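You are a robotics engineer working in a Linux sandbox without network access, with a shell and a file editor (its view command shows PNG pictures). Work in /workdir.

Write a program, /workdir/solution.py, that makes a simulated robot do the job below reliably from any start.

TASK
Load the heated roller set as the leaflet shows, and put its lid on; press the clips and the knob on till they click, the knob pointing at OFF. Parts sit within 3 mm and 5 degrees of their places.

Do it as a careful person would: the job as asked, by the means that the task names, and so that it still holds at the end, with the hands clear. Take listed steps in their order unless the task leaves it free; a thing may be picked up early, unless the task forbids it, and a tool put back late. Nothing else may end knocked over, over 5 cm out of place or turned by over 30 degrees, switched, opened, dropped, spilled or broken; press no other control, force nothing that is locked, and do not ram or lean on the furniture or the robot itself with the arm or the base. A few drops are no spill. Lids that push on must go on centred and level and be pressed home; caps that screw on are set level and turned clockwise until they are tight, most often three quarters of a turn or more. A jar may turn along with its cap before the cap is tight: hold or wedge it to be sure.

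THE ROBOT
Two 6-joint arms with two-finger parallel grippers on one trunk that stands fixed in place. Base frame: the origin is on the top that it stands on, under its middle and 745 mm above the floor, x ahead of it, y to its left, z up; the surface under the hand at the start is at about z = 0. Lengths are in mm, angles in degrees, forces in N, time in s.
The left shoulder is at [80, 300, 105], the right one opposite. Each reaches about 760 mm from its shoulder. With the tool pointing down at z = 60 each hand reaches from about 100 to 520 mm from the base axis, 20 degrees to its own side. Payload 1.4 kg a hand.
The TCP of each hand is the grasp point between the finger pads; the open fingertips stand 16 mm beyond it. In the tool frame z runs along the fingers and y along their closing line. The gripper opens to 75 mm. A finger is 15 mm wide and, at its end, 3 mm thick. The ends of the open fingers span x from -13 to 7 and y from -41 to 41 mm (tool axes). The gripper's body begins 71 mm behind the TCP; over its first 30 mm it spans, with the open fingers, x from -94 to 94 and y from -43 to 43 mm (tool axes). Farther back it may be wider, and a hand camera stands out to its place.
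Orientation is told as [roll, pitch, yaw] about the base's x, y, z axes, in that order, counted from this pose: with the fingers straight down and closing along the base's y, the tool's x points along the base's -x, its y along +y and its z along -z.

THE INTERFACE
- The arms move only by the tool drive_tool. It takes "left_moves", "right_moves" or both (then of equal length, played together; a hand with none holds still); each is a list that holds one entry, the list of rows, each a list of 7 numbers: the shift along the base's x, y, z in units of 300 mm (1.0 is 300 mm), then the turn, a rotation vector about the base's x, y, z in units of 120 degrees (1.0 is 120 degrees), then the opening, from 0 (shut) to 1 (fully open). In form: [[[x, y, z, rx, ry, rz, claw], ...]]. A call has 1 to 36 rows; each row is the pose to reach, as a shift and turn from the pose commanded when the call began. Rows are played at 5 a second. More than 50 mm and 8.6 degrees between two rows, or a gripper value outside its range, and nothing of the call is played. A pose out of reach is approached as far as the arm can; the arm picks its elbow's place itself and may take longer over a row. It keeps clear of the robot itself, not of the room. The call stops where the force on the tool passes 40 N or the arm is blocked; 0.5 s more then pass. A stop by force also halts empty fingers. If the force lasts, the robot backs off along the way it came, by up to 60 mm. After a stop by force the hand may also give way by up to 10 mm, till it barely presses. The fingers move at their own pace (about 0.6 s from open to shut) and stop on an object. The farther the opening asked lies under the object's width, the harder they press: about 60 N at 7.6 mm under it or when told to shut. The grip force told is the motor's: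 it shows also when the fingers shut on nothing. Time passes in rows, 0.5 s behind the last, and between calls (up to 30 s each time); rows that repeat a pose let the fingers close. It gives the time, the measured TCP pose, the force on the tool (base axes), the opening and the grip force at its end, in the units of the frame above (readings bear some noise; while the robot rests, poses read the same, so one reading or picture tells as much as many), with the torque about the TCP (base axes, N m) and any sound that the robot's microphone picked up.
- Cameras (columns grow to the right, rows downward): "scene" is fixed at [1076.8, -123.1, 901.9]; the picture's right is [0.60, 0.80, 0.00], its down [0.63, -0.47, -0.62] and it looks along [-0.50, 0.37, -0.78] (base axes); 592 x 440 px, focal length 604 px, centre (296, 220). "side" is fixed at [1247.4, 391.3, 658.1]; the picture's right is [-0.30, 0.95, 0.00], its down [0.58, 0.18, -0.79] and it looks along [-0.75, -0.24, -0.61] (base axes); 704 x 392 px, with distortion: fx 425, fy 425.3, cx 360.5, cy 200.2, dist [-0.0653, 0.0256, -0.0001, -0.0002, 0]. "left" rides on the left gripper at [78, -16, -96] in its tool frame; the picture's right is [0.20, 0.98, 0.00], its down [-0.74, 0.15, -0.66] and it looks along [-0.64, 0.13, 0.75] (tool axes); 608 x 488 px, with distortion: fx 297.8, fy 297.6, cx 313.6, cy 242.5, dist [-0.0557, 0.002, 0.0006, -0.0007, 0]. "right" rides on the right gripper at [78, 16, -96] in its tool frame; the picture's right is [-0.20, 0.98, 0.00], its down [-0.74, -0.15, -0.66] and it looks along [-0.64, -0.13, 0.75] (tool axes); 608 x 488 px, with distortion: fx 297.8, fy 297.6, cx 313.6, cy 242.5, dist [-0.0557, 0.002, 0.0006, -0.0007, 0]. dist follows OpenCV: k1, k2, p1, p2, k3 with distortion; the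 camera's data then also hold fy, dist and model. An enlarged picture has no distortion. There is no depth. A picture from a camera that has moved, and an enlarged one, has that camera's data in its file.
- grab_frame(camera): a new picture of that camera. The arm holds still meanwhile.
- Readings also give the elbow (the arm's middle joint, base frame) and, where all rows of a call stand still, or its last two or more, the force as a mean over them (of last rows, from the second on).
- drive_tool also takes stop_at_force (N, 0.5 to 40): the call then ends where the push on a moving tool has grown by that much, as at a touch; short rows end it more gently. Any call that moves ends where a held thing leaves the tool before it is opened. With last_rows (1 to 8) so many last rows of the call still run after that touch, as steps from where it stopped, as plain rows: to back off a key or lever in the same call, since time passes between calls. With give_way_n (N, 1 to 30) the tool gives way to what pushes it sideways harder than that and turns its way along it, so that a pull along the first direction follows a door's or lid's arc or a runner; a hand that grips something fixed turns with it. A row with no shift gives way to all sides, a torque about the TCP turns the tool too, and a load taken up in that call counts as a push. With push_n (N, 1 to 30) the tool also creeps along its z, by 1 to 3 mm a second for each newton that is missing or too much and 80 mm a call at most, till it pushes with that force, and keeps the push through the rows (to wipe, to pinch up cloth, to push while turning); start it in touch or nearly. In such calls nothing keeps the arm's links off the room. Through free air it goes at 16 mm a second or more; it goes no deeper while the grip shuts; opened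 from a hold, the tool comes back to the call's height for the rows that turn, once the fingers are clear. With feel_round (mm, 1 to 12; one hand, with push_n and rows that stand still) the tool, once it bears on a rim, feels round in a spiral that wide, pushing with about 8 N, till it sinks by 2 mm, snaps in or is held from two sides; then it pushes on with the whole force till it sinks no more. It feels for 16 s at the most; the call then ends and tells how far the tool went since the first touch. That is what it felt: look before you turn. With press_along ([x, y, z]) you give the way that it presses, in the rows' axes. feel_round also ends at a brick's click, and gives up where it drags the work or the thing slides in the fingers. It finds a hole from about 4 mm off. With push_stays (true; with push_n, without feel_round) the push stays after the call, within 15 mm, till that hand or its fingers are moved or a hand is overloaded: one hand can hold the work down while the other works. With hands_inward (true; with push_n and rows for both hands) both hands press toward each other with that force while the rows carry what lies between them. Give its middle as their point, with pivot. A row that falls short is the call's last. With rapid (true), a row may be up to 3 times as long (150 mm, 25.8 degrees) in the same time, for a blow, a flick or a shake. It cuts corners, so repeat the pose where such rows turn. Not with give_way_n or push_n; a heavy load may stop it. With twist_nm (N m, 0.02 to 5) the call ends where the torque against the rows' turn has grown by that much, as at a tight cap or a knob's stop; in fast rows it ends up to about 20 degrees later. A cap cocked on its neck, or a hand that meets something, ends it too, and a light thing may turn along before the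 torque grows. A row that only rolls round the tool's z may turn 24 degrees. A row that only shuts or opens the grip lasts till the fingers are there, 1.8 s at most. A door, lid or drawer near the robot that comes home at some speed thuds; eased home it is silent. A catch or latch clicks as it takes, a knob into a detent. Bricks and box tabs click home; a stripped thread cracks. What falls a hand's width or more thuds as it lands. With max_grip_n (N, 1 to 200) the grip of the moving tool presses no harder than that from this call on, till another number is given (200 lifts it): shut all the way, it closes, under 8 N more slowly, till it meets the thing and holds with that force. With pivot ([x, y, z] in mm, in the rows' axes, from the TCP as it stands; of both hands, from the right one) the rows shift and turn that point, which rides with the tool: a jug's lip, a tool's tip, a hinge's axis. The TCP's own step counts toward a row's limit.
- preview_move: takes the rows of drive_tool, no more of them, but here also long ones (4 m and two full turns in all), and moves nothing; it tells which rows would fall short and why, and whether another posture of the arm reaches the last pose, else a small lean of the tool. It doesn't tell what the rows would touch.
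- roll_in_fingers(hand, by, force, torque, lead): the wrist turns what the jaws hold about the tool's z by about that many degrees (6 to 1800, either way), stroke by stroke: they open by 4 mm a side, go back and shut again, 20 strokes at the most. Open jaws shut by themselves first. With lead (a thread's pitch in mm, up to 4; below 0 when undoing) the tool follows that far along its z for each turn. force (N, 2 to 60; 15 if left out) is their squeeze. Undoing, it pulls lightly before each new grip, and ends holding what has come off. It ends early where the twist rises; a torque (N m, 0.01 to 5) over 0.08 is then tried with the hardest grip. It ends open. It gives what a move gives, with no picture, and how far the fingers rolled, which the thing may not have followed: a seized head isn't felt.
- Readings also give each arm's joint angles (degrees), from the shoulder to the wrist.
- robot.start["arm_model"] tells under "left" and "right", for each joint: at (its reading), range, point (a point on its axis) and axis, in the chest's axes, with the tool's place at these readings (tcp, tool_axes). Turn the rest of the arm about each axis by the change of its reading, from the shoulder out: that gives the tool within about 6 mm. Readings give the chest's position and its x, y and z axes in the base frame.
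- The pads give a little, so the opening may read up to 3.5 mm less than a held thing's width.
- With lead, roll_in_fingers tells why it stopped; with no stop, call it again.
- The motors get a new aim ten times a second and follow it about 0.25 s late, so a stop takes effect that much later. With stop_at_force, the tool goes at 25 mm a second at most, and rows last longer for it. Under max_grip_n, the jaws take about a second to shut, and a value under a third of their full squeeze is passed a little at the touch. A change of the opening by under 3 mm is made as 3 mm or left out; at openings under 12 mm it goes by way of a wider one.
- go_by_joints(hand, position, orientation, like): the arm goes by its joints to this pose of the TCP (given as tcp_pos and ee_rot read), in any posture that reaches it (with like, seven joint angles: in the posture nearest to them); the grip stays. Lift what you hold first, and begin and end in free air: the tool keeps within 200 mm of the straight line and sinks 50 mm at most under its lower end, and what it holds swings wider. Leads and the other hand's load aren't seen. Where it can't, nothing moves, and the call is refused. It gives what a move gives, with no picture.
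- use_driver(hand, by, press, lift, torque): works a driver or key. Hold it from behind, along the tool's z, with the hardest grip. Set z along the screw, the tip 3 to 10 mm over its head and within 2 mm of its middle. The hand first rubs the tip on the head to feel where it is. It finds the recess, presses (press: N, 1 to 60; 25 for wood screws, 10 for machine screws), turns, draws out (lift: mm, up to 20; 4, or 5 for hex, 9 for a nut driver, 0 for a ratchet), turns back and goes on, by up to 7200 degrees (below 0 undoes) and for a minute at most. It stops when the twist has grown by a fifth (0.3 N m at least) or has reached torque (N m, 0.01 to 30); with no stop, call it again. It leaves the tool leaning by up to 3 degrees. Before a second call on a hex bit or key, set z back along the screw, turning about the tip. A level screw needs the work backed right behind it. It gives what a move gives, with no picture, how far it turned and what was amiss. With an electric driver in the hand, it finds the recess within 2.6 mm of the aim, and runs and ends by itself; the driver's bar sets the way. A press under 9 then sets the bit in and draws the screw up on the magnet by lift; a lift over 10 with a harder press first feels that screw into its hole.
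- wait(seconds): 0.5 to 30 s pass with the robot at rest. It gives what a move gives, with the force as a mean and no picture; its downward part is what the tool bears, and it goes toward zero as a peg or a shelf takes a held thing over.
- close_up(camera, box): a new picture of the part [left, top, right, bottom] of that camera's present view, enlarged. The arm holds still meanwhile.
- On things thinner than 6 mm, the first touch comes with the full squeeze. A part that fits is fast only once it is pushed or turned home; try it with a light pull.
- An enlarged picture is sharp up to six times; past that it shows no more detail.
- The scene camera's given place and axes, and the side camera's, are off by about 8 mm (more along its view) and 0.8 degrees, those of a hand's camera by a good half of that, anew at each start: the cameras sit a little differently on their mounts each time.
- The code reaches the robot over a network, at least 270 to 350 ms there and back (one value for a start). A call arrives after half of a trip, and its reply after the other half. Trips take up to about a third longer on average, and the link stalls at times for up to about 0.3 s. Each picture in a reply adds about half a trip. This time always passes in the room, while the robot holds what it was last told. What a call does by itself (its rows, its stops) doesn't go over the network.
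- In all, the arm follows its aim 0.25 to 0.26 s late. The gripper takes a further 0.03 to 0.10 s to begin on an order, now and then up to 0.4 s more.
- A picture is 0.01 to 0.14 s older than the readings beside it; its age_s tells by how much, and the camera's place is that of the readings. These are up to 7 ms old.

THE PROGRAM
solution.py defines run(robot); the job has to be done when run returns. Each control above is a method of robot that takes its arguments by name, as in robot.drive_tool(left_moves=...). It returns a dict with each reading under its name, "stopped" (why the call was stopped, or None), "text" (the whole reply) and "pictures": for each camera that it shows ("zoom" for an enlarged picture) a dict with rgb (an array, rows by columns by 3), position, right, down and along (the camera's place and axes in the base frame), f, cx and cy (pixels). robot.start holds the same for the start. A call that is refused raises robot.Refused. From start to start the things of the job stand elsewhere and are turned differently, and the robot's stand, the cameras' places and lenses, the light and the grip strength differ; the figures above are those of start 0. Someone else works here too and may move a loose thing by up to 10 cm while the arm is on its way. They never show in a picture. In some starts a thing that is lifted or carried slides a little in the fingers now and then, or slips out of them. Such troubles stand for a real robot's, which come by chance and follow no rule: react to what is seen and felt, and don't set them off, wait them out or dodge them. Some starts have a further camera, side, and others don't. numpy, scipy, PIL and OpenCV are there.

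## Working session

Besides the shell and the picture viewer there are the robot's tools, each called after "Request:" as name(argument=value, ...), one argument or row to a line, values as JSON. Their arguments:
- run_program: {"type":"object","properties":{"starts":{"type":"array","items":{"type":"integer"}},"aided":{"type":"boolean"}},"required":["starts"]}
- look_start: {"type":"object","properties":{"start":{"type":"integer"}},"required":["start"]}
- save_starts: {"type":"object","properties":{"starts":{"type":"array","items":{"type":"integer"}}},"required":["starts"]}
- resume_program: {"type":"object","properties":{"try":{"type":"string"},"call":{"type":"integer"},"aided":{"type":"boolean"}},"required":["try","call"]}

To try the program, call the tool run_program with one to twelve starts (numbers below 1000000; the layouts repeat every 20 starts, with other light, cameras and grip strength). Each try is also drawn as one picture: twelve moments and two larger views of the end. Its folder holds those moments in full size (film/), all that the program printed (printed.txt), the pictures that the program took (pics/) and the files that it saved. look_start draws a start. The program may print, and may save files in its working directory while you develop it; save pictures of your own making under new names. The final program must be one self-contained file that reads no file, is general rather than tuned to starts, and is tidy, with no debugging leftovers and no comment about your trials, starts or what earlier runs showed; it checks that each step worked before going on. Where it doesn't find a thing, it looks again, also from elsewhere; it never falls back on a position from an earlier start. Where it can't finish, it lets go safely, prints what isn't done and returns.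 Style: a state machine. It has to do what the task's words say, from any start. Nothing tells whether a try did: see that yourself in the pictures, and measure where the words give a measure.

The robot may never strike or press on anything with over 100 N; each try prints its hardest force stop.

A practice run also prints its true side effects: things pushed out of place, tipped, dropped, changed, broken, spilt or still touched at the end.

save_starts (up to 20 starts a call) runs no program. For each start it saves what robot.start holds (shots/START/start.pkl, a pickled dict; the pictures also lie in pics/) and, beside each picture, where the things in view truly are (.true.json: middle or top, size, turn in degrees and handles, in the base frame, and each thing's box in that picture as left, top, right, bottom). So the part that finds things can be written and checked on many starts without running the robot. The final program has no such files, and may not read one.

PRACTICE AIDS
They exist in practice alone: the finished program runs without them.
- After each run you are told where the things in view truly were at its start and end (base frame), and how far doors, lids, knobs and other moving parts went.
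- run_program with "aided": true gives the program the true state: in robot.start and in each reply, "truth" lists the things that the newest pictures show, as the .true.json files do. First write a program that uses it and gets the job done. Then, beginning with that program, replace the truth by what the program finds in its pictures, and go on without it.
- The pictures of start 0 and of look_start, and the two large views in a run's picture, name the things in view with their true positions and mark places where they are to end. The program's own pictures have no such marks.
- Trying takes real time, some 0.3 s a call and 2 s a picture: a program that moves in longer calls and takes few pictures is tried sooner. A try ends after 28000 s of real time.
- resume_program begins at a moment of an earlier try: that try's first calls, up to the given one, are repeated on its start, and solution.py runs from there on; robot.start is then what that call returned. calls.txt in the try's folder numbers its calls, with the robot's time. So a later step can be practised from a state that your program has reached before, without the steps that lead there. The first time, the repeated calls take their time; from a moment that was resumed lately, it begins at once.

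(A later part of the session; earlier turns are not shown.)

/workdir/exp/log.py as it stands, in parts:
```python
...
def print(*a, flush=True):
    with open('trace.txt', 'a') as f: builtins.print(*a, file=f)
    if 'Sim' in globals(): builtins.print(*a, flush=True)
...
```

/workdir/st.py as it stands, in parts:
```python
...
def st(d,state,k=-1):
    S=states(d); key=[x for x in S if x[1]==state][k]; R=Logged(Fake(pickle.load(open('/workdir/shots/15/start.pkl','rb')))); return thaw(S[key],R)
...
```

```bash
cd /workdir && sed -n 318,418p src/p7_task.py && cat src/p1_kin.py
```

```text
        pilot, post = self.pilot, Pose(Heater.POSTS[PINK, 0] + 34 * Z)
        self.pulls -= 1
        self.arm.opening, leans = 30, np.arange(40, 65, 4)
        grips = post @ Pose(np.zeros((len(leans), 3)), hand_axes(0, leans))
        scores = pilot.rate(self.heater @ grips, 36, self.arm.opening)
        if scores.max() < 0:
            return self.choose
        grip = grips[(scores + 0.5 * leans * (scores > 0)).argmax()]
        pilot.go(self.heater @ grip + 36 * Z)
        self.mind_heater(pilot.look())
        pilot.slide(self.heater @ grip)
        pilot.settle(self.heater @ grip, within=1.5, tries=2)
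        pilot.grip(0)
        start = self.hand.place
        try:
            pilot.drag(-min(self.overreach + 16, 35) * self.heater.axes[:, 0])
        finally:
            pilot.calibration.shift_heater(self.hand.place - start)
            pilot.grip(30)
        pilot.rise(135)
        self.check_heater()
        return self.choose

    def sight_lid(self):
        """Looks behind the heater for the lid."""
        for heading in (-15, 5, -35):
            known = self.loose(Lid.name)
            spot = known[0].middle if known else self.heater.world([275, 60, 50])
            view = self.pilot.look_at(spot, heading, 36, 380)
            if self.pilot.held:
                self.check_hold(view)
            self.review(view)
            if not self.loose(Lid.name):
                self.discover(view, Lid, *(k + np.arange(-120, 121, 40) for k in spot[:2]), [MAT])
            for lid in self.loose(Lid.name):
                if self.locate(view, lid):
                    return lid
        raise Interrupted("the lid is not to be seen")

    def plan_pinch(self, lid):
        """The best pose for taking the lid's handle by the fingertips, and what it lacks.

        The camera then hangs low before the lid, and needs room beside the heater.
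        """
        pilot = self.pilot
        lean, swing, depth = np.transpose(list(product(range(60, 87, 2), range(-25, 11, 5),
                                                       (11, 8, 5, 2))))
        axes = hand_axes(bearing(lid.place - pilot.kin.base) + swing, lean)
        poses = Pose(lid.world(Lid.NECK * Z) + (depth - Hand.TIP)[:, None] * axes[..., 2], axes)
        q, short = pilot.calibration.solve(poses)
        gone = [part for part in self.loose() if part is not lid]
        room = pilot.room(q, lid.width + 16, loaded=False, without=gone)
        lack = (np.maximum(11 - depth, 0) + 0.7 * np.maximum(40 - q[:, 2], 0)
                + np.maximum(12 - room, 0) + 100 * ((short > 0.1) | (room < 2)))
        best = (lack + 0.03 * abs(swing) + 0.03 * lean).argmin()
        print("pinch", norm((lid.place - pilot.kin.base)[:2]), self.heater.local(lid.place), lean[best], swing[best], depth[best], q[best], room[best], lack[best])
        return poses[best], lack[best]

    def plan_hook(self, lid):
        """The tool pose that lays the held roller beside the lid's handle, and the stroke.

        The stroke goes sideways and as far inward as the slanted roller can draw the handle.
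        """
        pilot, roller = self.pilot, self.part
        inward, aside, _ = self.heater.world(Lid.PARKING) - lid.place
        aside = aside if aside > max(15, -1.5 * inward) else -45
        stroke = np.array([np.clip(inward, -0.5 * abs(aside), 0), aside, 0])
        skew, slope, roll, overlap, lift = np.transpose(list(product(
            (0, 6, 12, 18), (8, 16, 24), range(0, 360, 10), (18, 12, 6), (2, 6))))
        along = turn(2, bearing(stroke) - np.sign(aside) * (skew + 90))
        feet = lid.place + (along @ np.c_[overlap, np.full(len(lift), -np.sign(aside) * 38),
                                          Lid.TOP + roller.radius + lift][..., None])[..., 0]
        poses = Pose(feet, along @ turn(1, slope - 90) @ turn(2, roll)) @ roller.hold.inverse()
        stroke += 10 * stroke / norm(stroke)
        (q, short), (end, end_short) = (pilot.calibration.solve(poses + k * stroke) for k in (0, 1))
        fine = np.flatnonzero(np.maximum(short, end_short) < 0.1)
        if not len(fine):
            return None, None
        room = np.minimum(pilot.room(q[fine], loaded=False), pilot.room(end[fine], without=[lid]))
        scores = (np.interp(room, (0, 6, 14), (-40, -5, 0)) + 0.6 * np.minimum(q[fine, 2], 44)
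                  + (0.8 * overlap - 0.3 * skew - 0.1 * slope - 0.4 * lift)[fine])
        best = fine[scores.argmax()]
        print("hook", stroke, skew[best], slope[best], overlap[best], lift[best], q[best], room[scores.argmax()])
        return (poses[best], stroke) if room[scores.argmax()] > 1 else (None, None)

    def hook(self):
        """Draws the lid into easy reach by its handle, with the held roller as a hook."""
        pilot = self.pilot
        self.job.strokes -= 1
        lid = self.sight_lid()
        lack = self.plan_pinch(lid)[1]
        pose, stroke = self.plan_hook(lid) if lack > 8 - self.job.strokes else (None, None)
        if pose is None:
            self.job.strokes = 0
            return self.carry
        pilot.go(pose + 14 * Z)
        pilot.settle(pose, self.part.hold.place, within=2.5, tries=3, height=0.7)
        print("hooked", (self.hand @ self.part.hold).place - (pose @ self.part.hold).place)
        way = stroke / norm(stroke)
        pilot.slide(pose + stroke, speed=6, push=1.6 * way - 0.9 * Z)
        print("swept", (self.hand @ self.part.hold).place - (pose @ self.part.hold).place - stroke)
"""Loads the heated roller set with the left arm: rollers, clips, knob, lid.

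Lengths are in mm, angles in degrees and forces in N.
"""
from functools import cached_property, partial
from itertools import islice, product

import cv2
import numpy as np
from scipy.spatial.transform import Rotation

X, Y, Z = np.eye(3)
SHOULDER, WRIST = np.eye(6)[[1, 3]]


def turn(axis, degrees):
    """Rotation matrices about the x, y or z axis (0, 1, 2)."""
    angle = np.radians(degrees)
    i, j = (axis + 1) % 3, (axis + 2) % 3
    m = np.zeros(np.shape(angle) + (3, 3))
    m[..., axis, axis] = 1
    m[..., i, i] = m[..., j, j] = np.cos(angle)
    m[..., j, i] = np.sin(angle)
    m[..., i, j] = -np.sin(angle)
    return m


def spin(vector):
    """Rotation matrix of a rotation vector."""
    return cv2.Rodrigues(np.radians(np.asarray(vector, float)))[0]


def spin_of(matrix):
    return Rotation.from_matrix(matrix).as_rotvec(degrees=True)


def hand_axes(heading, lean, roll=0.0):
    """Tool axes with the fingers leaning toward a heading and the camera under them."""
    return turn(2, heading) @ turn(1, 180 - np.asarray(lean, float)) @ turn(2, roll)


def bearing(vector):
    return np.degrees(np.arctan2(vector[1], vector[0]))


def wrap(degrees, period=360):
    return (degrees + period / 2) % period - period / 2


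def norm(vectors):
    return np.linalg.norm(vectors, axis=-1)


class Kinematics:
    """Closed-form kinematics of the left arm, measured off the robot's own model."""

    USED = [0, 1, 3, 4, 5, 6]
    MASSES = np.array([1.2, 1.0, 0.45, 1.1])

    def __init__(self, start):
        model = start["arm_model"]["left"]
        at = np.array(model["at"])[self.USED]
        chest = np.array(start["chest position"])
        points = np.array(model["point"])[self.USED] + chest
        self.limits = np.array(model["range"])[self.USED] + [3, -3]
        self.base = points[0] * [1, 1, 0]
        flat = (points - self.base) @ turn(2, -at[0])
        self.shoulder = flat[1] * [1, 0, 1]
        upper, fore, wrist = np.diff(flat[1:5], axis=0)
        self.bend = bearing(fore[[2, 0]]) - at[1] - at[2]
        along = turn(1, at[1:4].sum())[:, 2]
        self.links = np.array([norm(upper), norm(fore), wrist @ along])
        pivot = self.base + turn(2, -at[0]) @ (flat[3] + self.links[2] * along)
        self.tool = np.array(model["tool_axes"]) @ (np.array(model["tcp"]) + chest - pivot)
        self.limits[2, 0] = 5 - self.bend

    def chain(self, q):
        """The six joints' points and axes, and the tool's place and axes."""
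        yaw = turn(2, -q[..., 0])
        pitch = np.cumsum(q[..., 1:4], -1) + [0, self.bend, 0]
        steps = self.links[:, None] * turn(1, pitch)[..., 2]
        flat = np.concatenate([0 * steps[..., :1, :], np.cumsum(steps, -2)], -2) + self.shoulder
        joints = self.base + flat @ np.swapaxes(yaw, -1, -2)
        wrist = yaw @ turn(1, pitch[..., 2])
        axes = wrist @ turn(0, 90 - q[..., 4]) @ turn(2, -q[..., 5])
        side = yaw[..., 1]
        lines = np.stack([-yaw[..., 2], side, side, side, -wrist[..., 0], -axes[..., 2]], -2)
        points = joints[..., [0, 0, 1, 2, 3, 3], :]
        points[..., 0, :] = self.base
        return points, lines, joints[..., 3, :] + axes @ self.tool, axes

    def pose(self, q):
        return self.chain(q)[2:]

    def jacobian(self, q, point=None):
        """Shift of a point on the tool, and the tool's turn, for a degree of each joint."""
        points, lines, place, _ = self.chain(q)
        point = place if point is None else point
        return np.vstack([np.radians(np.cross(lines, point - points)).T, lines.T])

    def weight(self, q):
        """The torque of the arm's own weight about each joint, in N m."""
        points, lines, _, axes = self.chain(q)
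        middles = np.stack([points[..., 1:3, :].mean(-2), points[..., 2:4, :].mean(-2),
                            points[..., 4, :], points[..., 4, :] + 40 * axes[..., 2]], -2)
        arms = middles[..., None, :, :] - points[..., :, None, :]
        levers = (np.cross(arms, -Z) * lines[..., :, None, :]).sum(-1)
        carried = np.arange(4) >= np.array([0, 0, 1, 2, 3, 3])[:, None]
        return 0.00981 * (levers * carried) @ self.MASSES

    def solve(self, place, axes, margin=0):
        """Joint angles for tool poses, and by how much (mm or degrees) each is out of reach."""
        pivot = place - axes @ self.tool - self.base
        yaw = -np.degrees(np.arctan2(pivot[..., 1], pivot[..., 0]))
        m = turn(2, yaw) @ axes
        pitch = np.degrees(np.arctan2(m[..., 0, 2], m[..., 2, 2]))
        pitch = wrap(pitch - 150) + 150
        upper, fore, wrist = self.links
        out = norm(pivot[..., :2]) - self.shoulder[0] - wrist * np.sin(np.radians(pitch))
        up = pivot[..., 2] - self.shoulder[2] - wrist * np.cos(np.radians(pitch))
        span = np.hypot(out, up)
        elbow = np.arccos(np.clip((span ** 2 - upper ** 2 - fore ** 2) / (2 * upper * fore), -1, 1))
        elbow = np.maximum(elbow, np.radians(self.limits[2, 0] + self.bend + margin))
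        reached = np.array([fore * np.sin(elbow), upper + fore * np.cos(elbow)])
        shoulder = np.degrees(np.arctan2(out, up) - np.arctan2(*reached))
        elbow = np.degrees(elbow) - self.bend
        q = np.stack([yaw, shoulder, elbow, pitch - shoulder - elbow,
                      90 + np.degrees(np.arcsin(np.clip(m[..., 1, 2], -1, 1))),
                      -np.degrees(np.arctan2(m[..., 1, 0], m[..., 1, 1]))], -1)
        kept = np.clip(q, *self.limits.T)
        return kept, abs(span - np.hypot(*reached)) + abs(q - kept).max(-1)
```

```bash
cd /workdir && cat src/p4_things.py && cat src/p5_calibration.py | sed -n 1,110p
```

```text
MAT = 9.0


class Pose:
    """A place and axes, or a batch of them."""

    def __init__(self, place=0 * Z, axes=np.eye(3)):
        self.place, self.axes = np.array(place, float), np.array(axes, float)

    def local(self, points):
        return (points - self.place) @ self.axes

    def world(self, points):
        return self.place + (self.axes @ np.asarray(points, float)[..., None])[..., 0]

    def __matmul__(self, other):
        return Pose(self.world(other.place), self.axes @ other.axes)

    def __add__(self, shift):
        return Pose(self.place + shift, self.axes)

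    def __getitem__(self, index):
        return Pose(self.place[index], self.axes[index])

    def inverse(self):
        return Pose(-self.place @ self.axes, self.axes.T)

    def move_to(self, pose):
        self.place, self.axes = pose.place.copy(), pose.axes.copy()


class Thing(Pose):
    """A rigid thing: its pose, its solids and the edges by which it is seen."""

    colour = None

    def __init__(self, solids):
        super().__init__()
        self.solids = np.array(solids)
        self.carrier = self.hold = None

    def edges(self, eye):
        """The edges seen from an eye, all in the thing's own axes."""
        raise NotImplementedError

    def attach(self, carrier):
        """From now on the thing moves with the carrier, or with nothing."""
        self.carrier, self.hold = carrier, carrier and carrier.inverse() @ self

    def world_edges(self, view):
        edges = self.edges(self.local(view.place))
        edges[:, :9] = (edges[:, :9].reshape(-1, 3, 3) @ self.axes.T).reshape(-1, 9)
        edges[:, :3] += self.place
        return edges

    def seen_edges(self, view, things):
        edges = self.world_edges(view)
        return edges[self.in_sight(edges[:, :3], view, things)]

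    def in_sight(self, points, view, things):
        seen = view.shows(points)
        for other in things:
            if other is not self and other.colour != TINT and seen.any():
                seen[seen] = ~shaded(other.local(points[seen]), other.local(view.place),
                                     other.solids, 0.8)
        return seen

    def distances(self, points):
        return distances(self.local(points), self.solids)

    @cached_property
    def bounds(self):
        """The lowest and the highest corner of a box round the solids."""
        middles, halves = self.solids[:, :3], self.solids[:, 3:6]
        return np.array([(middles - halves).min(0), (middles + halves).max(0)])

    @cached_property
    def skin(self):
        """Points spread over the solids' surfaces."""
        points = []
        for solid in self.solids:
            counts = np.clip(solid[3:6] // 6 + 2, 3, 9).astype(int)
            grid = np.array(list(product(*(np.linspace(-1, 1, count) for count in counts))))
            grid = grid[abs(grid).max(1) == 1]
            if solid[6]:
                grid[:, :2] /= np.maximum(norm(grid[:, :2]), 1)[:, None]
            points.append(solid[:3] + grid * solid[3:6])
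        return np.vstack(points)


class Heater(Thing):
    """Its origin is on the table under its middle; x runs from the rail to the far posts."""

    DECK, POST_TOP = 51.2, 96.0
    POSTS = np.array([[[-40 + 52 * i, 52 * (size - 1), 51.2] for i in range(4)]
                      for size in range(3)])
    POST_RADII, RING_RADII = (8, 6.5, 5), (19.9, 17, 13.9)
    SLOTS = np.array([[-118, y, 51.2] for y in (-72, -38, -4, 30)])
    SPINDLE, LID_SEAT = np.array([-118, 72, 52.5]), np.array([38, 0, 51.2])

    def __init__(self):
        super().__init__(
            [box((-155, 155), (-95, 95), (MAT, 51)), cylinder(*self.SPINDLE[:2], 3, (51, 64)),
             box((-120.5, -115.5), (-89, 47), (51, 69))]
            + [box((-126, -110), (y - 3.5, y + 3.5), (51, 72)) for y in range(-89, 48, 34)]
            + [box((x - 1, x + 1), (-86, 86), (51, 57.5)) for x in (-73, 149)]
            + [box((-74, 150), (y - 1, y + 1), (51, 57.5)) for y in (-85.3, 85.3)]
            + [cylinder(x, y, self.POST_RADII[size], (51, self.POST_TOP - 1))
               for size in range(3) for x, y, _ in self.POSTS[size]])

    def edges(self, eye):
        edges = [rim(self.SPINDLE, 8, 16, DARK, eye, 1),
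                 rim(self.SPINDLE - 1.3 * Z, 8, 16, DARK, eye, -1)]
        for size, row in enumerate(self.POSTS):
            radius = self.POST_RADII[size]
            for post in row:
                edges += [circle(post, self.RING_RADII[size], 24, size),
                          flanks(post + 8 * Z, radius, 33, 4, ANY, eye)]
        edges = np.vstack(edges)
        near = norm(eye - edges[:, :3]) < min(450, 5 * (eye[2] - self.DECK))
        return edges[near & ~shaded(edges[:, :3], eye, self.solids, -0.5)]


class Part(Thing):
    """A loose thing that goes on the heater; its origin is the middle of its foot.

    SYMMETRY: the turn that leaves it alike. FLATS: the turn from one flat to the next, if any.
    TWIST: how far it may turn in the fingers.
    GRASP, LEANS, SPINS: where the TCP takes it, and from which ways.
    HOVER, ENTRY: the heights over its seat at which it is clear, and meets what guides it.
    STOPS: the heights between those two at which the way down is checked.
    DEPTHS: the heights over its seat between which it is taken down to be let go.
    ENGAGED: the height under which its seat keeps it upright.
    RELEASE: how far the fingers then open. LEVER: the mm that a degree of turn counts for.
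    GIVE: how far the fingers may shut under its width. stance: how it is looked for.
    """

    colour, weight, stance = DARK, 0.0, Pose()
    SYMMETRY, FLATS, TWIST, LEVER, GIVE, CLICKS = 360, None, 0.8, 0.35, 9, False
    RANGE, CELL, TURN_STEP, STOPS = 420, 4, 30, ()
    RESTING = np.array([5, 5, 1, 0.4, 0.4, 10])

    @property
    def middle(self):
        return self.world(self.bounds.mean(0))

    @property
    def held_badly(self):
        """Whether it has slid down to the fingertips."""
        return self.hold.inverse().place[2] > self.GRASP[2] + 10

    def grasps(self):
        """Tool poses in the part's axes, by lean and spin, with their spins and drawbacks."""
        leans, spins = np.meshgrid(self.LEANS, self.SPINS, indexing="ij")
        drawbacks = 0.35 * abs(leans) + 2 * abs(wrap(spins, self.FLATS or 1))
        return Pose(turn(2, spins) @ self.GRASP, hand_axes(spins, leans)), spins, drawbacks

    def squeeze(self, hand):
        """The hand has shut on the part, which centres it and turns its flats to the pads."""
        self.attach(hand)
        if self.FLATS:
            skew = wrap(bearing(self.hold.axes[1]) - 90, self.FLATS)
            self.hold.axes = self.hold.axes @ turn(2, skew)
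        self.hold.place[1] -= self.hold.world(self.GRASP[2] * Z)[1]

    def stands_out(self, edges, view, things):
        """Which edges are in sight and not seen against a part of the same colour."""
        seen = self.in_sight(edges[:, :3], view, things)
        beyond = edges[:, :3] + 2 * (edges[:, :3] - view.place)
        for other in things:
            if other is not self and other.colour == self.colour:
                seen &= ~shaded(other.local(edges[:, :3]), other.local(beyond), other.solids, 1.5)
        return seen

    def fit(self, views, things, spread=None, frame=np.eye(3), reach=5.0):
        """Moves the part to where its edges show in some views, if they do.

        The spread tells how far it may be off along and about the frame's axes.
        Gives the share of the edges in sight that fit, and how well it is in sight.
        """
        before, middle = self + 0, self.middle
        basis = np.kron(np.eye(2), frame) * (self.RESTING if spread is None else spread)
        state, fitting, in_sight = np.zeros(6), 0, 0
        for share in (1, 0.5, 0.25, 0):
            sightings, fitting, in_sight = [], 0, 0
            for view in views:
                edges = self.world_edges(view)
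                seen = self.stands_out(edges, view, things)
                limit = max(share * reach * view.focal / max(norm(middle - view.place), 40), 2.5)
                sightings.append(Sighting(view, self, edges[seen], limit))
                in_sight += seen.sum() / np.clip(len(edges), 30, 60)
            sought = sum(sighting.sought for sighting in sightings)
            if sought < 12 or sum(len(sighting.points) for sighting in sightings) < 8:
                break
            for _ in range(3):
                miss, twists, weights = map(np.concatenate, zip(
                    *(sighting.misses(middle) for sighting in sightings)))
                rows = twists @ basis
                state = np.linalg.solve(np.eye(6) + rows.T * weights @ rows,
                                        rows.T * weights @ (rows @ state - miss))
                shift, swing = np.split(basis @ state, 2)
                self.place = middle + shift + spin(swing) @ (before.place - middle)
                self.axes = spin(swing) @ before.axes
            fitting = (abs(miss) < 0.7 + 0.4 * norm(twists[:, :3])).sum() / sought
        if fitting < 0.55 or state @ state > 25:
            self.move_to(before)
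            return min(fitting, 0.5), in_sight
        return fitting, in_sight

    def hunt(self, view, middle, half, cell, step):
        """Sets the part on its best-showing pose in a square of places; gives its score."""
        span = np.arange(-half, half + 0.01, cell)
        shifts = np.array(list(product(span, span, [0])))
        swings = wrap(np.arange(0, self.SYMMETRY, step), self.SYMMETRY)
        best = (-1, None)
        for heading in bearing(self.axes[:, 1]) - 90 + swings:
            self.move_to(Pose(middle, turn(2, heading)) @ self.stance)
            scores = view.votes(self.world_edges(view), shifts, 0.8 * cell)
            if scores.max() > best[0]:
                best = (scores.max(), self + shifts[scores.argmax()])
        self.move_to(best[1])
        return best[0]

    def refine(self, view):
        """Hunts more finely, close to where the part is."""
        cell, middle = 0.375 * self.CELL, (self @ self.stance.inverse()).place
        return self.hunt(view, middle, 3 * cell, cell, min(self.TURN_STEP, 30) / 2.5)


class Roller(Part):
    SYMMETRY, HEIGHT = 10, 62.0
    GRASP, LEANS, SPINS = np.array([0, 0, 52]), [*range(20, 73, 4), 90, -90], range(0, 360, 10)
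    HOVER, ENTRY, ENGAGED, DEPTHS, RELEASE = 54, 45, 39, (16, 30), 10

    def __init__(self, size):
        self.colour, self.radius = size, 16.5 - 3 * size
        self.width = 2 * self.radius
        self.name = ("large", "medium", "small")[size] + " roller"
        self.on_its_side = Pose([-self.HEIGHT / 2, 0, self.radius], turn(1, 90))
        super().__init__([cylinder(0, 0, self.radius, (0, self.HEIGHT))])

    def grasps(self):
        """A roller that lies is taken less deeply, so that the fingertips clear the mat."""
        poses, spins, drawbacks = super().grasps()
        if abs(self.axes[2, 2]) < 0.5:
            poses = poses + (20.5 - self.radius) * self.axes[2]
        return poses, spins, drawbacks

    def squeeze(self, hand):
        """The pads also lay its axis in their plane."""
        axis, closing, gripped = self.axes[:, 2], hand.axes[:, 1], self.world(self.GRASP)
        self.axes = spin(np.degrees(axis @ closing) * np.cross(closing, axis)) @ self.axes
        self.place = gripped - self.axes @ self.GRASP
        super().squeeze(hand)

    def edges(self, eye):
        """Seen at a glancing angle the top loses its colour, and its whole rim shows."""
        top, slant = self.HEIGHT * Z, (eye[2] - self.HEIGHT) / norm(eye[:2])
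        edges = [circle(top, self.radius, 24, ANY) if 0.02 < slant < 0.35
                 else rim(top, self.radius, 24, self.colour, eye, 1),
                 flanks(9 * Z, self.radius - 1.2, 42, 9, self.colour, eye)]
        if not isinstance(self.carrier, Heater):
            edges.append(rim(0 * Z, self.radius, 24, self.colour, eye, -1))
        if slant > 0.35:
            edges.append(circle(top, 3.1, 8, BRIGHT))
        return np.vstack(edges)


class FallenRoller(Roller):
    """What is looked for when a roller may lie on its side, with either end its top."""

    SYMMETRY, TURN_STEP = 180, 15

    def __init__(self, size):
        super().__init__(size)
        self.stance = self.on_its_side

    def edges(self, eye):
        edges = super().edges(eye)
        return edges[edges[:, 9] != BRIGHT]


class Clip(Part):
    """Its jaws face each other along x; the slot between them runs along y.

    It is taken across its jaws only to get it out of a tight place.
    """

    name, width = "clip", 24.0
    SYMMETRY, FLATS, GIVE, CLICKS = 180, 90, 13, True
    GRASP, LEANS = np.array([-4, 0, 33]), range(16, 61, 4)
    SPINS = [end + skew for end in (0, 180) for skew in (-22, -11, 0, 11, 22, 90)]
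    HOVER, ENTRY, ENGAGED, DEPTHS, RELEASE = 30, 21, 14.3, (6, 12), 3
    PRESS = Pose([-3, 0, 40], hand_axes(0, 13))
    JAW = [(3.2, 17.5), (3.2, 4), (5, 0), (10.4, 0), (10.4, 9), (8.5, 17), (8.25, 36), (6, 36),
           (2, 22.4)]
    PROFILE = np.vstack([JAW, np.flip(JAW, 0) * [-1, 1]])
    SECTION = cv2.fillPoly(np.zeros((400, 400), np.uint8), [np.int32(4 * PROFILE + [200, 128])], 1)

    def __init__(self):
        super().__init__([box((-10, 10), (-12, 12), (0, 14)),
                          box((-8.4, 8.4), (-12, 12), (14, 36))])

    @property
    def held_badly(self):
        return super().held_badly or abs(self.hold.axes[1, 0]) > 0.7

    def grasps(self):
        poses, spins, drawbacks = super().grasps()
        return poses, spins, drawbacks + 60 * (spins % 180 == 90)

    def edges(self, eye):
        """The edges beside which the eye sees past the clip."""
        edges = prism(self.PROFILE, 12, 2.2, DARK, eye)
        across = np.cross(edges[:, :3] - eye, edges[:, 3:6])
        across *= (np.sign((across * edges[:, 6:9]).sum(1)) / (norm(across) + 1e-9))[:, None]
        sights = edges[:, :3] + 1.5 * across - eye
        shares = 1 + np.arange(-40, 41, 1.5) / norm(sights)[:, None]
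        x, y, z = np.moveaxis(eye + shares[..., None] * sights[:, None], -1, 0)
        inside = self.SECTION[tuple(np.int32(np.clip([4 * z + 128, 4 * x + 200], 0, 399)))]
        return edges[~(inside * (abs(y) < 12)).any(1)]


class Knob(Part):
    """Its pointer lies along x."""

    name, width = "knob", 26.5
    HEIGHT, RADIUS, TWIST, CLICKS, TURN_STEP = 17.1, 13.6, 4, True, 360
    GRASP, LEANS, SPINS = np.array([-2, 0, 20]), (12, 16), range(0, 360, 10)
    HOVER, ENTRY, ENGAGED, DEPTHS, RELEASE = 21, 11.5, 8.5, (1, 1), 8
    PRESS = Pose([-2, 0, 20], hand_axes(0, 13))

    def __init__(self):
        super().__init__([cylinder(0, 0, self.RADIUS, (0, self.HEIGHT))])

    def edges(self, eye):
        top = self.HEIGHT * Z
        return np.vstack(
            [rim(top, self.RADIUS - 0.6, 28, DARK, eye, 1),
             rim(0 * Z, self.RADIUS - 0.35, 28, DARK, eye, -1),
             flanks(Z, self.RADIUS, self.HEIGHT - 2, 4, DARK, eye),
             segment(top + [1.3, -1, 0], top + [1.3, 1, 0], -X, 2, BRIGHT)]
            + [segment(top + [2, 1.3 * side, 0], top + [12, 1.3 * side, 0], side * Y, 8, BRIGHT)
               for side in (-1, 1)])


class Lid(Part):
    """A clear box, long along x, with a handle of a stem and a head on its top."""

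    name, width, colour, weight = "lid", 26.5, TINT, 1.5
    SYMMETRY, TWIST, LEVER, CELL, TURN_STEP = 180, 1.5, 1.6, 8, 6
    GRASP, LEANS, SPINS = np.array([0, 0, 94]), range(36, 61, 4), range(0, 360, 5)
    HOVER, STOPS, ENTRY, DEPTHS, RELEASE = 76, (48, 17), 7.5, (-2, -2), 16
    TOP, NECK, HEAD, RANGE, RESTING = 72.0, 92.0, 96.0, 560, np.array([6, 6, 2, 0.7, 0.7, 4])
    PARKING = np.array([241, 124, MAT])
    BODY_SHAPE = rounded((97.4, 71.7), [(0, 9.4), (65.8, 9.4), (70.9, 8.2), (72.1, 4.5)])
    HEAD_SHAPE = rounded((0, 0), [(87.8, 11), (90.8, 13.6), (95.2, 13.6), (95.8, 11)])

    def __init__(self):
        super().__init__([box((-107, 107), (-81, 81), (0, self.TOP)),
                          cylinder(0, 0, 11, (self.TOP, 90)), cylinder(0, 0, 14, (90, self.HEAD))])

    @cached_property
    def skin(self):
        """The box is open below."""
        points = super().skin
        return points[(abs(points) > [100, 75, 70]).any(1)]

    def edges(self, eye):
        head = outline(self.HEAD_SHAPE, 2.5, TINT, eye)
        pieces = [outline(self.BODY_SHAPE, 8, TINT, eye), head[head[:, 8] > -0.5],
                  flanks((self.TOP + 3) * Z, 10.6, 11, 6, TINT, eye)]
        hiding = self.solids[1:], self.solids[:1], self.solids[::2]
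        return np.vstack([edges[~shaded(edges[:, :3], eye, solids, 0.3)]
                          for edges, solids in zip(pieces, hiding)])


class Calibration:
    """A Kalman filter for how the true hand, its camera and the heater lie to the readings.

    Each joint is off by a constant, bends under its load and has play. The camera sits
    askew on its mount, the stand sags, and a small rest of error drifts as the arm travels.
    """

    OFFSET, FLEX, PLAY, MOUNT, DRIFT = (slice(k, k + 6) for k in range(0, 30, 6))
    STAND, HEATER = slice(30, 33), slice(33, 36)
    PLAY_TORQUE = np.repeat([0.5, 0.2], 3)
    DRIFT_SIZE = np.repeat([0.45, 0.07], 3)

    def __init__(self, kin, start, heater):
        self.kin, self.heater = kin, heater
        model, picture = start["arm_model"]["left"], start["pictures"]["left"]
        tool_axes = np.array(model["tool_axes"])
        self.mount_place = tool_axes @ (picture["position"] - np.array(start["left_tcp_pos"]))
        self.mount_axes = tool_axes @ self.camera_axes(picture)
        self.x = np.r_[np.zeros(6), 0.025, 0.04, 0.025, 0.23, 0.33, 0.15,
                       0.17, 0.03, 0, 0.1, 0.2, 0.14, np.zeros(12), 0.1, -0.7, -3, 0, 0, 0]
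        self.cov = np.diag(np.r_[0.1, 0.6, 0.8, 2.8, 2.8, 2.8, 0.03, 0.02, 0.02, 0.05, 0.08, 0.05,
                                 np.full(6, 0.05), 3, 3, 3, 0.4, 0.4, 0.4, self.DRIFT_SIZE,
                                 0.3, 0.4, 7, 50, 50, 5] ** 2)
        along_view = np.r_[9 * self.mount_axes[:, 2], 0, 0, 0]
        self.cov[self.MOUNT, self.MOUNT] += np.outer(along_view, along_view)
        self.last_q = None

    @staticmethod
    def camera_axes(picture):
        return np.array([picture["right"], picture["down"], picture["along"]], float).T

    def reported_tool(self, picture):
        """The tool pose that the robot read when it took a picture."""
        axes = self.camera_axes(picture) @ self.mount_axes.T
        return np.array(picture["position"]) - axes @ self.mount_place, axes

    def joint_error(self, load):
        return (self.x[self.OFFSET] + self.x[self.FLEX] * load
                + self.x[self.PLAY] * np.tanh(load / self.PLAY_TORQUE))

    def stand(self):
        """The turn and shift from the arm's own frame to the world."""
        lean_x, lean_y, height = self.x[self.STAND]
        axes = spin([lean_x, lean_y, 0])
        return axes, self.kin.base - axes @ self.kin.base + height * Z

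    def tool(self, q, load=None):
        """The true tool pose at joint readings; without a load the arm is taken as at ease."""
        load = self.kin.weight(q) if load is None else load
        place, axes = self.kin.pose(q + self.joint_error(load))
        lean, shift = self.stand()
        drift = self.x[self.DRIFT]
        return Pose(place @ lean.T + shift + drift[:3], spin(drift[3:]) @ lean @ axes)

    def solve(self, pose):
        """The joint readings for true tool poses, and by how much each is out of reach."""
        lean, shift = self.stand()
        drift = self.x[self.DRIFT]
        true, short = self.kin.solve((pose.place - shift - drift[:3]) @ lean,
                                     (spin(drift[3:]) @ lean).T @ pose.axes, margin=4)
        q = true - self.joint_error(self.kin.weight(true))
        kept = np.clip(q, *(self.kin.limits + [2, -2]).T)
        return kept, short + abs(q - kept).max(-1)

    def camera(self, tool):
        mount = self.x[self.MOUNT]
        return tool @ Pose(self.mount_place + mount[:3], spin(mount[3:]) @ self.mount_axes)

    def place_view(self, view):
        view.tool = self.tool(view.q, view.load)
        camera = self.camera(view.tool)
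        view.place, view.axes = camera.place, camera.axes
        x, y, heading = self.x[self.HEATER]
        self.heater.place, self.heater.axes = np.array([x, y, 0]), turn(2, heading)

    def travel(self, q):
        """Lets the drift fade and renew itself with the way gone since the last picture."""
        if self.last_q is not None:
            keep = np.ones(len(self.x))
            keep[self.DRIFT] = np.exp(-0.1 - norm(q - self.last_q) / 15)
            self.x, self.cov = self.x * keep, self.cov * np.outer(keep, keep)
            self.cov[self.DRIFT, self.DRIFT] += np.diag((1 - keep[self.DRIFT] ** 2)
                                                        * self.DRIFT_SIZE ** 2)
        self.doubt_heater(0.1)
        self.last_q = q

    def shift_heater(self, shift):
        self.x[self.HEATER][:2] += shift[:2]
        self.heater.place = self.heater.place + shift * [1, 1, 0]
        self.doubt_heater(4)

    def doubt_heater(self, mm):
        self.cov[self.HEATER, self.HEATER] += np.diag([1, 1, 0.1]) * mm ** 2

    def motion(self, view):
        """How the state moves the camera against the heater: its shift, then its turn."""
        def about(axis, point):
            return np.r_[np.radians(np.cross(axis, view.place - point)), axis]

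        joints = self.kin.jacobian(view.q + self.joint_error(view.load), view.place)
        rest = [*np.eye(6)[:3], *(about(axis, view.tool.place) for axis in (X, Y, Z)),
                about(X, self.kin.base), about(Y, self.kin.base), np.eye(6)[2],
                *-np.eye(6)[:2], -about(Z, self.heater.place)]
        return np.hstack([joints, joints * view.load,
                          joints * np.tanh(view.load / self.PLAY_TORQUE),
                          np.kron(np.eye(2), view.tool.axes), np.transpose(rest)])

    def update(self, view, things, start=None, widest=12):
```

```bash
cd /workdir && cat exp/log.py mk.sh mocks.sh mk2.sh ed.py st.py k15.py; ls runs | tail -15
```

```text
import pickle, time, traceback, io, os, glob
np.set_printoptions(precision=1, suppress=True, linewidth=200, legacy='1.25')
RESUME = None
import builtins
def print(*a, flush=True):
    with open('trace.txt', 'a') as f: builtins.print(*a, file=f)
    if 'Sim' in globals(): builtins.print(*a, flush=True)
class Logged:
    def __init__(s, robot, first=0):
        s.r = robot; s.start = robot.start; s.Refused = robot.Refused; s.time = 0; s.states = {}
        s.log = [dict(call='none')] * first + [dict({k: v for k, v in robot.start.items() if k != 'pictures'}, call='start')]
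    def __getattr__(s, name):
        def call(**k):
            r = getattr(s.r, name)(**k)
            d = {a: b for a, b in r.items() if a != 'pictures'}; d['call'] = name; d['args'] = k
            s.log.append(d); s.time = r.get('time', s.time)
            if r.get('stopped'): print('STOPPED', len(s.log) - 1, r['stopped'])
            if r.get('heard'): print('SOUND', len(s.log) - 1, r['heard'])
            return r
        return call
    def save(s): pickle.dump(s.log, open('log.pkl', 'wb')); pickle.dump(s.states, open('states.pkl', 'wb'))
class Pick(pickle.Pickler):
    def persistent_id(s, o):
        if isinstance(o, Logged): return 'robot'
        if isinstance(o, type) and globals().get(o.__name__) is o and o.__module__ == Loader.__module__: return o.__name__
def freeze(o):
    b = io.BytesIO(); Pick(b).dump(o); return b.getvalue()
def thaw(b, robot):
    u = pickle.Unpickler(io.BytesIO(b)); u.persistent_load = lambda k: robot if k == 'robot' else globals()[k]; return u.load()
QUIET = ('grasp', 'release', 'insert', 'approach')
def traced(robot, cls):
    import inspect
    for name in [n for n, f in vars(cls).items() if n in STATES]:
        def wrapped(self, f=getattr(cls, name), name=name):
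            k = len(robot.log) - 1; robot.states[k, name] = freeze(self)
            print('[%d %.0fs] %s' % (k, robot.time, name), flush=True); return f(self)
        wrapped.__name__ = name; setattr(cls, name, wrapped)
STATES = 'tell_ends find_heater calibrate search choose pull_heater stretch hook approach grasp set_down carry align insert release verify recover press check_lid withdraw put_down'.split()
TROUBLES = []
_int = Interrupted.__init__
def init_(self, why): TROUBLES.append(why[:44]); _int(self, why)
Interrupted.__init__ = init_
_attempt = Loader.attempt
def attempt(self, state):
    def inner():
        try: return state()
        except Interrupted: raise
        except Exception as e: TROUBLES.append('EXC ' + repr(e)[:60]); print(traceback.format_exc()); raise
    inner.__name__ = state.__name__
    return _attempt(self, inner)
Loader.attempt = attempt
_fit = Part.fit
def fit(self, view, *a, **k):
    b = self.place.copy(); r = _fit(self, view, *a, **k)
    if self.carrier or (r[0] < .6 and r[1] > .35 and self in a[0]): print('    fit', self.name, self.place, '%.2f %.2f' % r, 'moved', self.place - b)
    return r
Part.fit = fit
_look = Pilot.look
def look(self):
    v = _look(self); print('  look #%d' % (len(self.robot.log) - 1), 'due' * int(v.heater_due), 'seen' * int(v.heater_seen), *map(float, v.report), 'at', self.hand.place, 'lean %.0f' % np.degrees(np.arccos(-self.hand.axes[2, 2])), 'heading %.0f' % bearing(self.hand.axes[:, 2]))
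    self.robot.log[-1].update(q=v.q, load=v.load, width=v.width, x=self.calibration.x.copy(), cov=self.calibration.cov.astype(np.float32), things=[(type(t).__name__, getattr(t, 'colour', 0), t.place.copy(), t.axes.copy(), type(t.carrier).__name__) for t in self.things])
    return v
Pilot.look = look
def truth(robot, word, low=-99):
    for d in robot.log[::-1]:
        if 'truth' in d: return [(t['centre'], t['yaw'], t['tilt']) for t in d['truth'] if word in t['name'] and t['centre'][2] > low]
def script(loader, state): loader.run(getattr(loader, state))
def run(robot):
    try:
        if RESUME:
            name, call, state = RESUME; first = pickle.load(open('/workdir/shots/%s/start.pkl' % 15, 'rb'))
            robot = Logged(robot, call); robot.start = dict(first, **{k: v for k, v in robot.start.items() if k != 'pictures'})
            loader = thaw(pickle.load(open('/workdir/runs/%s/states.pkl' % name, 'rb'))[call, state], robot); traced(robot, Loader)
            script(loader, state)
        else:
            robot = Logged(robot); traced(robot, Loader); loader = Loader(robot); loader.run(loader.find_heater); TROUBLES.append('left %d' % len(loader.jobs))
    except Exception: print(traceback.format_exc()); builtins.print(traceback.format_exc()[-300:])
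    finally: robot.save(); builtins.print('t', robot.time, 'troubles', TROUBLES)
#!/bin/sh
# mk.sh [experiment files]: builds solution.py from the parts
cd /workdir && cat src/p*.py "$@" > solution.py
#!/bin/sh
# mocks.sh starts... : runs the mock, two at a time; output in /tmp/m_N.txt
for s in "$@"; do echo $s; done | xargs -P 2 -I{} sh -c 'OMP_NUM_THREADS=1 OPENBLAS_NUM_THREADS=1 DRY=/tmp/dry{} timeout 500 python3 sim.py {} exp/log.py $PATCH > /tmp/m_{}.txt 2>&1'
for s in "$@"; do echo "== $s set_downs $(grep -c '] set_down' /tmp/m_$s.txt) touches $(grep -c 'SIM touch' /tmp/m_$s.txt) "; grep -E '^(hook|pinch|swept)' /tmp/m_$s.txt | cut -c1-170; tail -2 /tmp/m_$s.txt | cut -c1-250; done
#!/bin/sh
# mk2.sh name start ENV... : one mock run in the background
n=$1; s=$2; shift; shift
env "$@" OMP_NUM_THREADS=1 OPENBLAS_NUM_THREADS=1 DRY=/tmp/dry$n timeout 550 python3 sim.py $s exp/log.py > /tmp/m_$n.txt 2>&1
def sub(f,a,b,n=1):
    f=f if '/' in f or '.' in f else __import__('glob').glob(f'/workdir/src/{f}_*.py')[0]
    s=open(f).read(); assert s.count(a)>=1,(f,a); assert n==0 or s.count(a)==1,('many',a); s=s.replace(a,b); open(f,'w').write(s)
def between(f,a,b,new):
    f=f if '/' in f or '.' in f else __import__('glob').glob(f'/workdir/src/{f}_*.py')[0]
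    s=open(f).read(); i=s.index(a); j=s.index(b,i+1) if b else len(s); open(f,'w').write(s[:i]+new+s[j:])
"""load a pickled Loader: st(path, state, k=-1)"""
from rv import *
exec(open('/workdir/exp/log.py').read().split("QUIET =")[0])
def states(d): return pickle.load(open(d+'/states.pkl','rb'))
def st(d,state,k=-1):
    S=states(d); key=[x for x in S if x[1]==state][k]; R=Logged(Fake(pickle.load(open('/workdir/shots/15/start.pkl','rb')))); return thaw(S[key],R)
del print
from st import *
np.set_printoptions(precision=0,suppress=True,linewidth=220)
L=st(sys.argv[1],'align',int(sys.argv[2])); p=L.pilot; part=L.part; p.sync()
goal=p.calibration.solve(L.tool_for(part.HOVER))[0]; print('from',p.arm.q,'to',goal,'room',p.room(goal[None]),p.room(p.arm.q[None]))
ends = p.kin.pose(np.array([p.arm.q, goal]))[1]; halfway = Rotation.from_matrix(ends).mean().as_matrix()
homes,sh=p.calibration.solve(Pose(p.kin.base + [[270, -90, 250], [310, -70, 250]],[halfway, hand_axes(-13, 35)])); print('home',homes,sh)
for level in (135,175):
    up,down=p.raised(p.arm.q,level),p.raised(goal,level)[::-1]
    print(level,'up',p.room(up),'down',p.room(down),up[-1],down[0])
    for across in [np.linspace(up[-1],down[0],16)]+[np.r_[np.linspace(up[-1],home,8),np.linspace(home,down[0],8)] for home in homes]:
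      T=p.calibration.tool(across)@part.hold
      print('  across',p.room(across),'\n  tilt',np.degrees(np.arccos(T.axes[:,2,2])),'\n  xyz',T.place[::3].ravel())
      print('  w/o things',p.room(across,without=p.things+[p.bench,p.leaflet]),'unloaded',p.room(across,loaded=False))
028_start47
028_start50
028_start51
029_start31
029_start33
029_start36
029_start42
029_start44
029_start47
029_start50
029_start51
029_start52
029_start54
029_start57
029_start59
```

```bash
cd /workdir && timeout 200 python3 k15.py runs/029_start57 -3 2>&1 | head -40; grep -n "set_down\|no clear\|] align\|] approach" runs/029_start57/trace.txt | tail -24; python3 - <<'E'
from st import *
L=st('runs/029_start57','align',-3); print(L.pilot.kin.limits)
E
```

```text
from [ 27.   6.  81.  83.  42. -82.] to [18. 34. 49. 49. 96.  4.] room [28.] [-5.]
home [[  2. -17.  98.  65.  49. -50.]
 [ 12.  -7.  86.  65.  89.  -2.]] [0. 0.]
135 up [ -5.  -6.  -8.  -9. -11. -13. -14. -15.] down [30. 30. 30. 30. 30. 30. 29. 28.] [ 27.   6.  79.  83.  42. -82.] [18. 35. 45. 51. 96.  4.]
  across [-15. -34. -15.  -5.  -1.  -9. -17. -16. -18. -17. -14.  -9.   1.  13.  20.  30.] 
  tilt [ 5.  4.  6.  8. 10. 11. 12. 13. 13. 13. 12. 10.  9.  6.  3.  0.] 
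  xyz [310.  65. 142. 365.  92. 132. 417. 113. 129. 469. 127. 128. 525. 135. 129. 586. 141. 135.]
  w/o things [30. 30. 30. 30. 30. 30. 30. 30. 30. 30. 30. 30. 30. 30. 30. 30.] unloaded [30. 30. 30. 30. 30. 30. 30. 30. 30. 30. 30. 30. 30. 30. 30. 30.]
  across [-15.  -9.  30.  30.  30.  30.  30.  30.  30.  30.  30.  30.  30.  30.  30.  30.] 
  tilt [5. 4. 4. 4. 4. 4. 3. 3. 3. 2. 4. 5. 5. 4. 3. 0.] 
  xyz [310.  65. 142. 330. 131. 150. 336. 191. 156. 369. 213. 162. 477. 197. 161. 586. 141. 135.]
  w/o things [30. 30. 30. 30. 30. 30. 30. 30. 30. 30. 30. 30. 30. 30. 30. 30.] unloaded [30. 30. 30. 30. 30. 30. 30. 30. 30. 30. 30. 30. 30. 30. 30. 30.]
  across [-15.  12.  27.  30.  30.  30.  30.  30.  30.  30.  30.  30.  30.  30.  30.  30.] 
  tilt [ 5.  5. 10. 14. 16. 17. 16. 13. 13. 11.  9.  8.  6.  4.  2.  0.] 
  xyz [310.  65. 142. 327. 162. 140. 340. 221. 153. 386. 224. 163. 491. 186. 160. 586. 141. 135.]
  w/o things [30. 30. 30. 30. 30. 30. 30. 30. 30. 30. 30. 30. 30. 30. 30. 30.] unloaded [30. 30. 30. 30. 30. 30. 30. 30. 30. 30. 30. 30. 30. 30. 30. 30.]
175 up [ -5. -15. -21. -31. -43. -55. -67. -79.] down [30. 30. 30. 30. 30. 30. 30. 28.] [ 27.  10.  63.  83.  42. -82.] [18. 29. 49. 49. 96.  4.]
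  across [-79. -66. -39. -31. -27. -33. -33. -26. -17.  -5.   9.  26.  30.  30.  30.  30.] 
  tilt [15. 13. 12. 12. 11. 11. 11. 11. 11. 10.  9.  7.  6.  4.  3.  5.] 
  xyz [360.  39. 195. 406.  72. 179. 447. 100. 171. 488. 120. 167. 532. 132. 166. 582. 142. 171.]
  w/o things [30. 30. 30. 30. 30. 30. 30. 30. 30. 30. 30. 30. 30. 30. 30. 30.] unloaded [30. 30. 30. 30. 30. 30. 30. 30. 30. 30. 30. 30. 30. 30. 30. 30.]
  across [-79. -37.  12.  30.  30.  30.  30.  30.  30.  30.  30.  30.  30.  30.  30.  30.] 
  tilt [15. 14. 12. 10.  8.  7.  5.  3.  3.  2.  3.  4.  4.  3.  2.  5.] 
  xyz [360.  39. 195. 361. 122. 185. 344. 190. 165. 368. 213. 163. 474. 197. 175. 582. 142. 171.]
  w/o things [30. 30. 30. 30. 30. 30. 30. 30. 30. 30. 30. 30. 30. 30. 30. 30.] unloaded [30. 30. 30. 30. 30. 30. 30. 30. 30. 30. 30. 30. 30. 30. 30. 30.]
  across [-79. -13.  30.  30.  30.  30.  30.  30.  30.  30.  30.  30.  30.  30.  30.  30.] 
  tilt [15. 10.  9. 10. 13. 14. 14. 13. 13. 10.  8.  5.  3.  0.  2.  5.] 
  xyz [360.  39. 195. 359. 150. 170. 348. 219. 161. 385. 224. 165. 488. 187. 175. 582. 142. 171.]
  w/o things [30. 30. 30. 30. 30. 30. 30. 30. 30. 30. 30. 30. 30. 30. 30. 30.] unloaded [30. 30. 30. 30. 30. 30. 30. 30. 30. 30. 30. 30. 30. 30. 30. 30.]
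432:align: there is no clear way
435:[520 1045s] align
436:align: there is no clear way
439:[521 1048s] align
440:align: there is no clear way
443:[522 1051s] align
444:align: there is no clear way
447:[523 1054s] align
448:align: there is no clear way
451:[524 1056s] align
452:align: there is no clear way
455:[525 1059s] align
456:align: there is no clear way
459:[526 1062s] align
460:align: there is no clear way
463:[527 1064s] align
464:align: there is no clear way
467:[528 1067s] align
468:align: there is no clear way
471:[529 1070s] align
472:align: there is no clear way
475:[530 1073s] align
476:align: there is no clear way
477:[530 1073s] set_down
[[-145.   170. ]
 [ -85.   115. ]
 [  18.8  172. ]
 [ -85.    85. ]
 [   5.   175. ]
 [-115.   115. ]]
```

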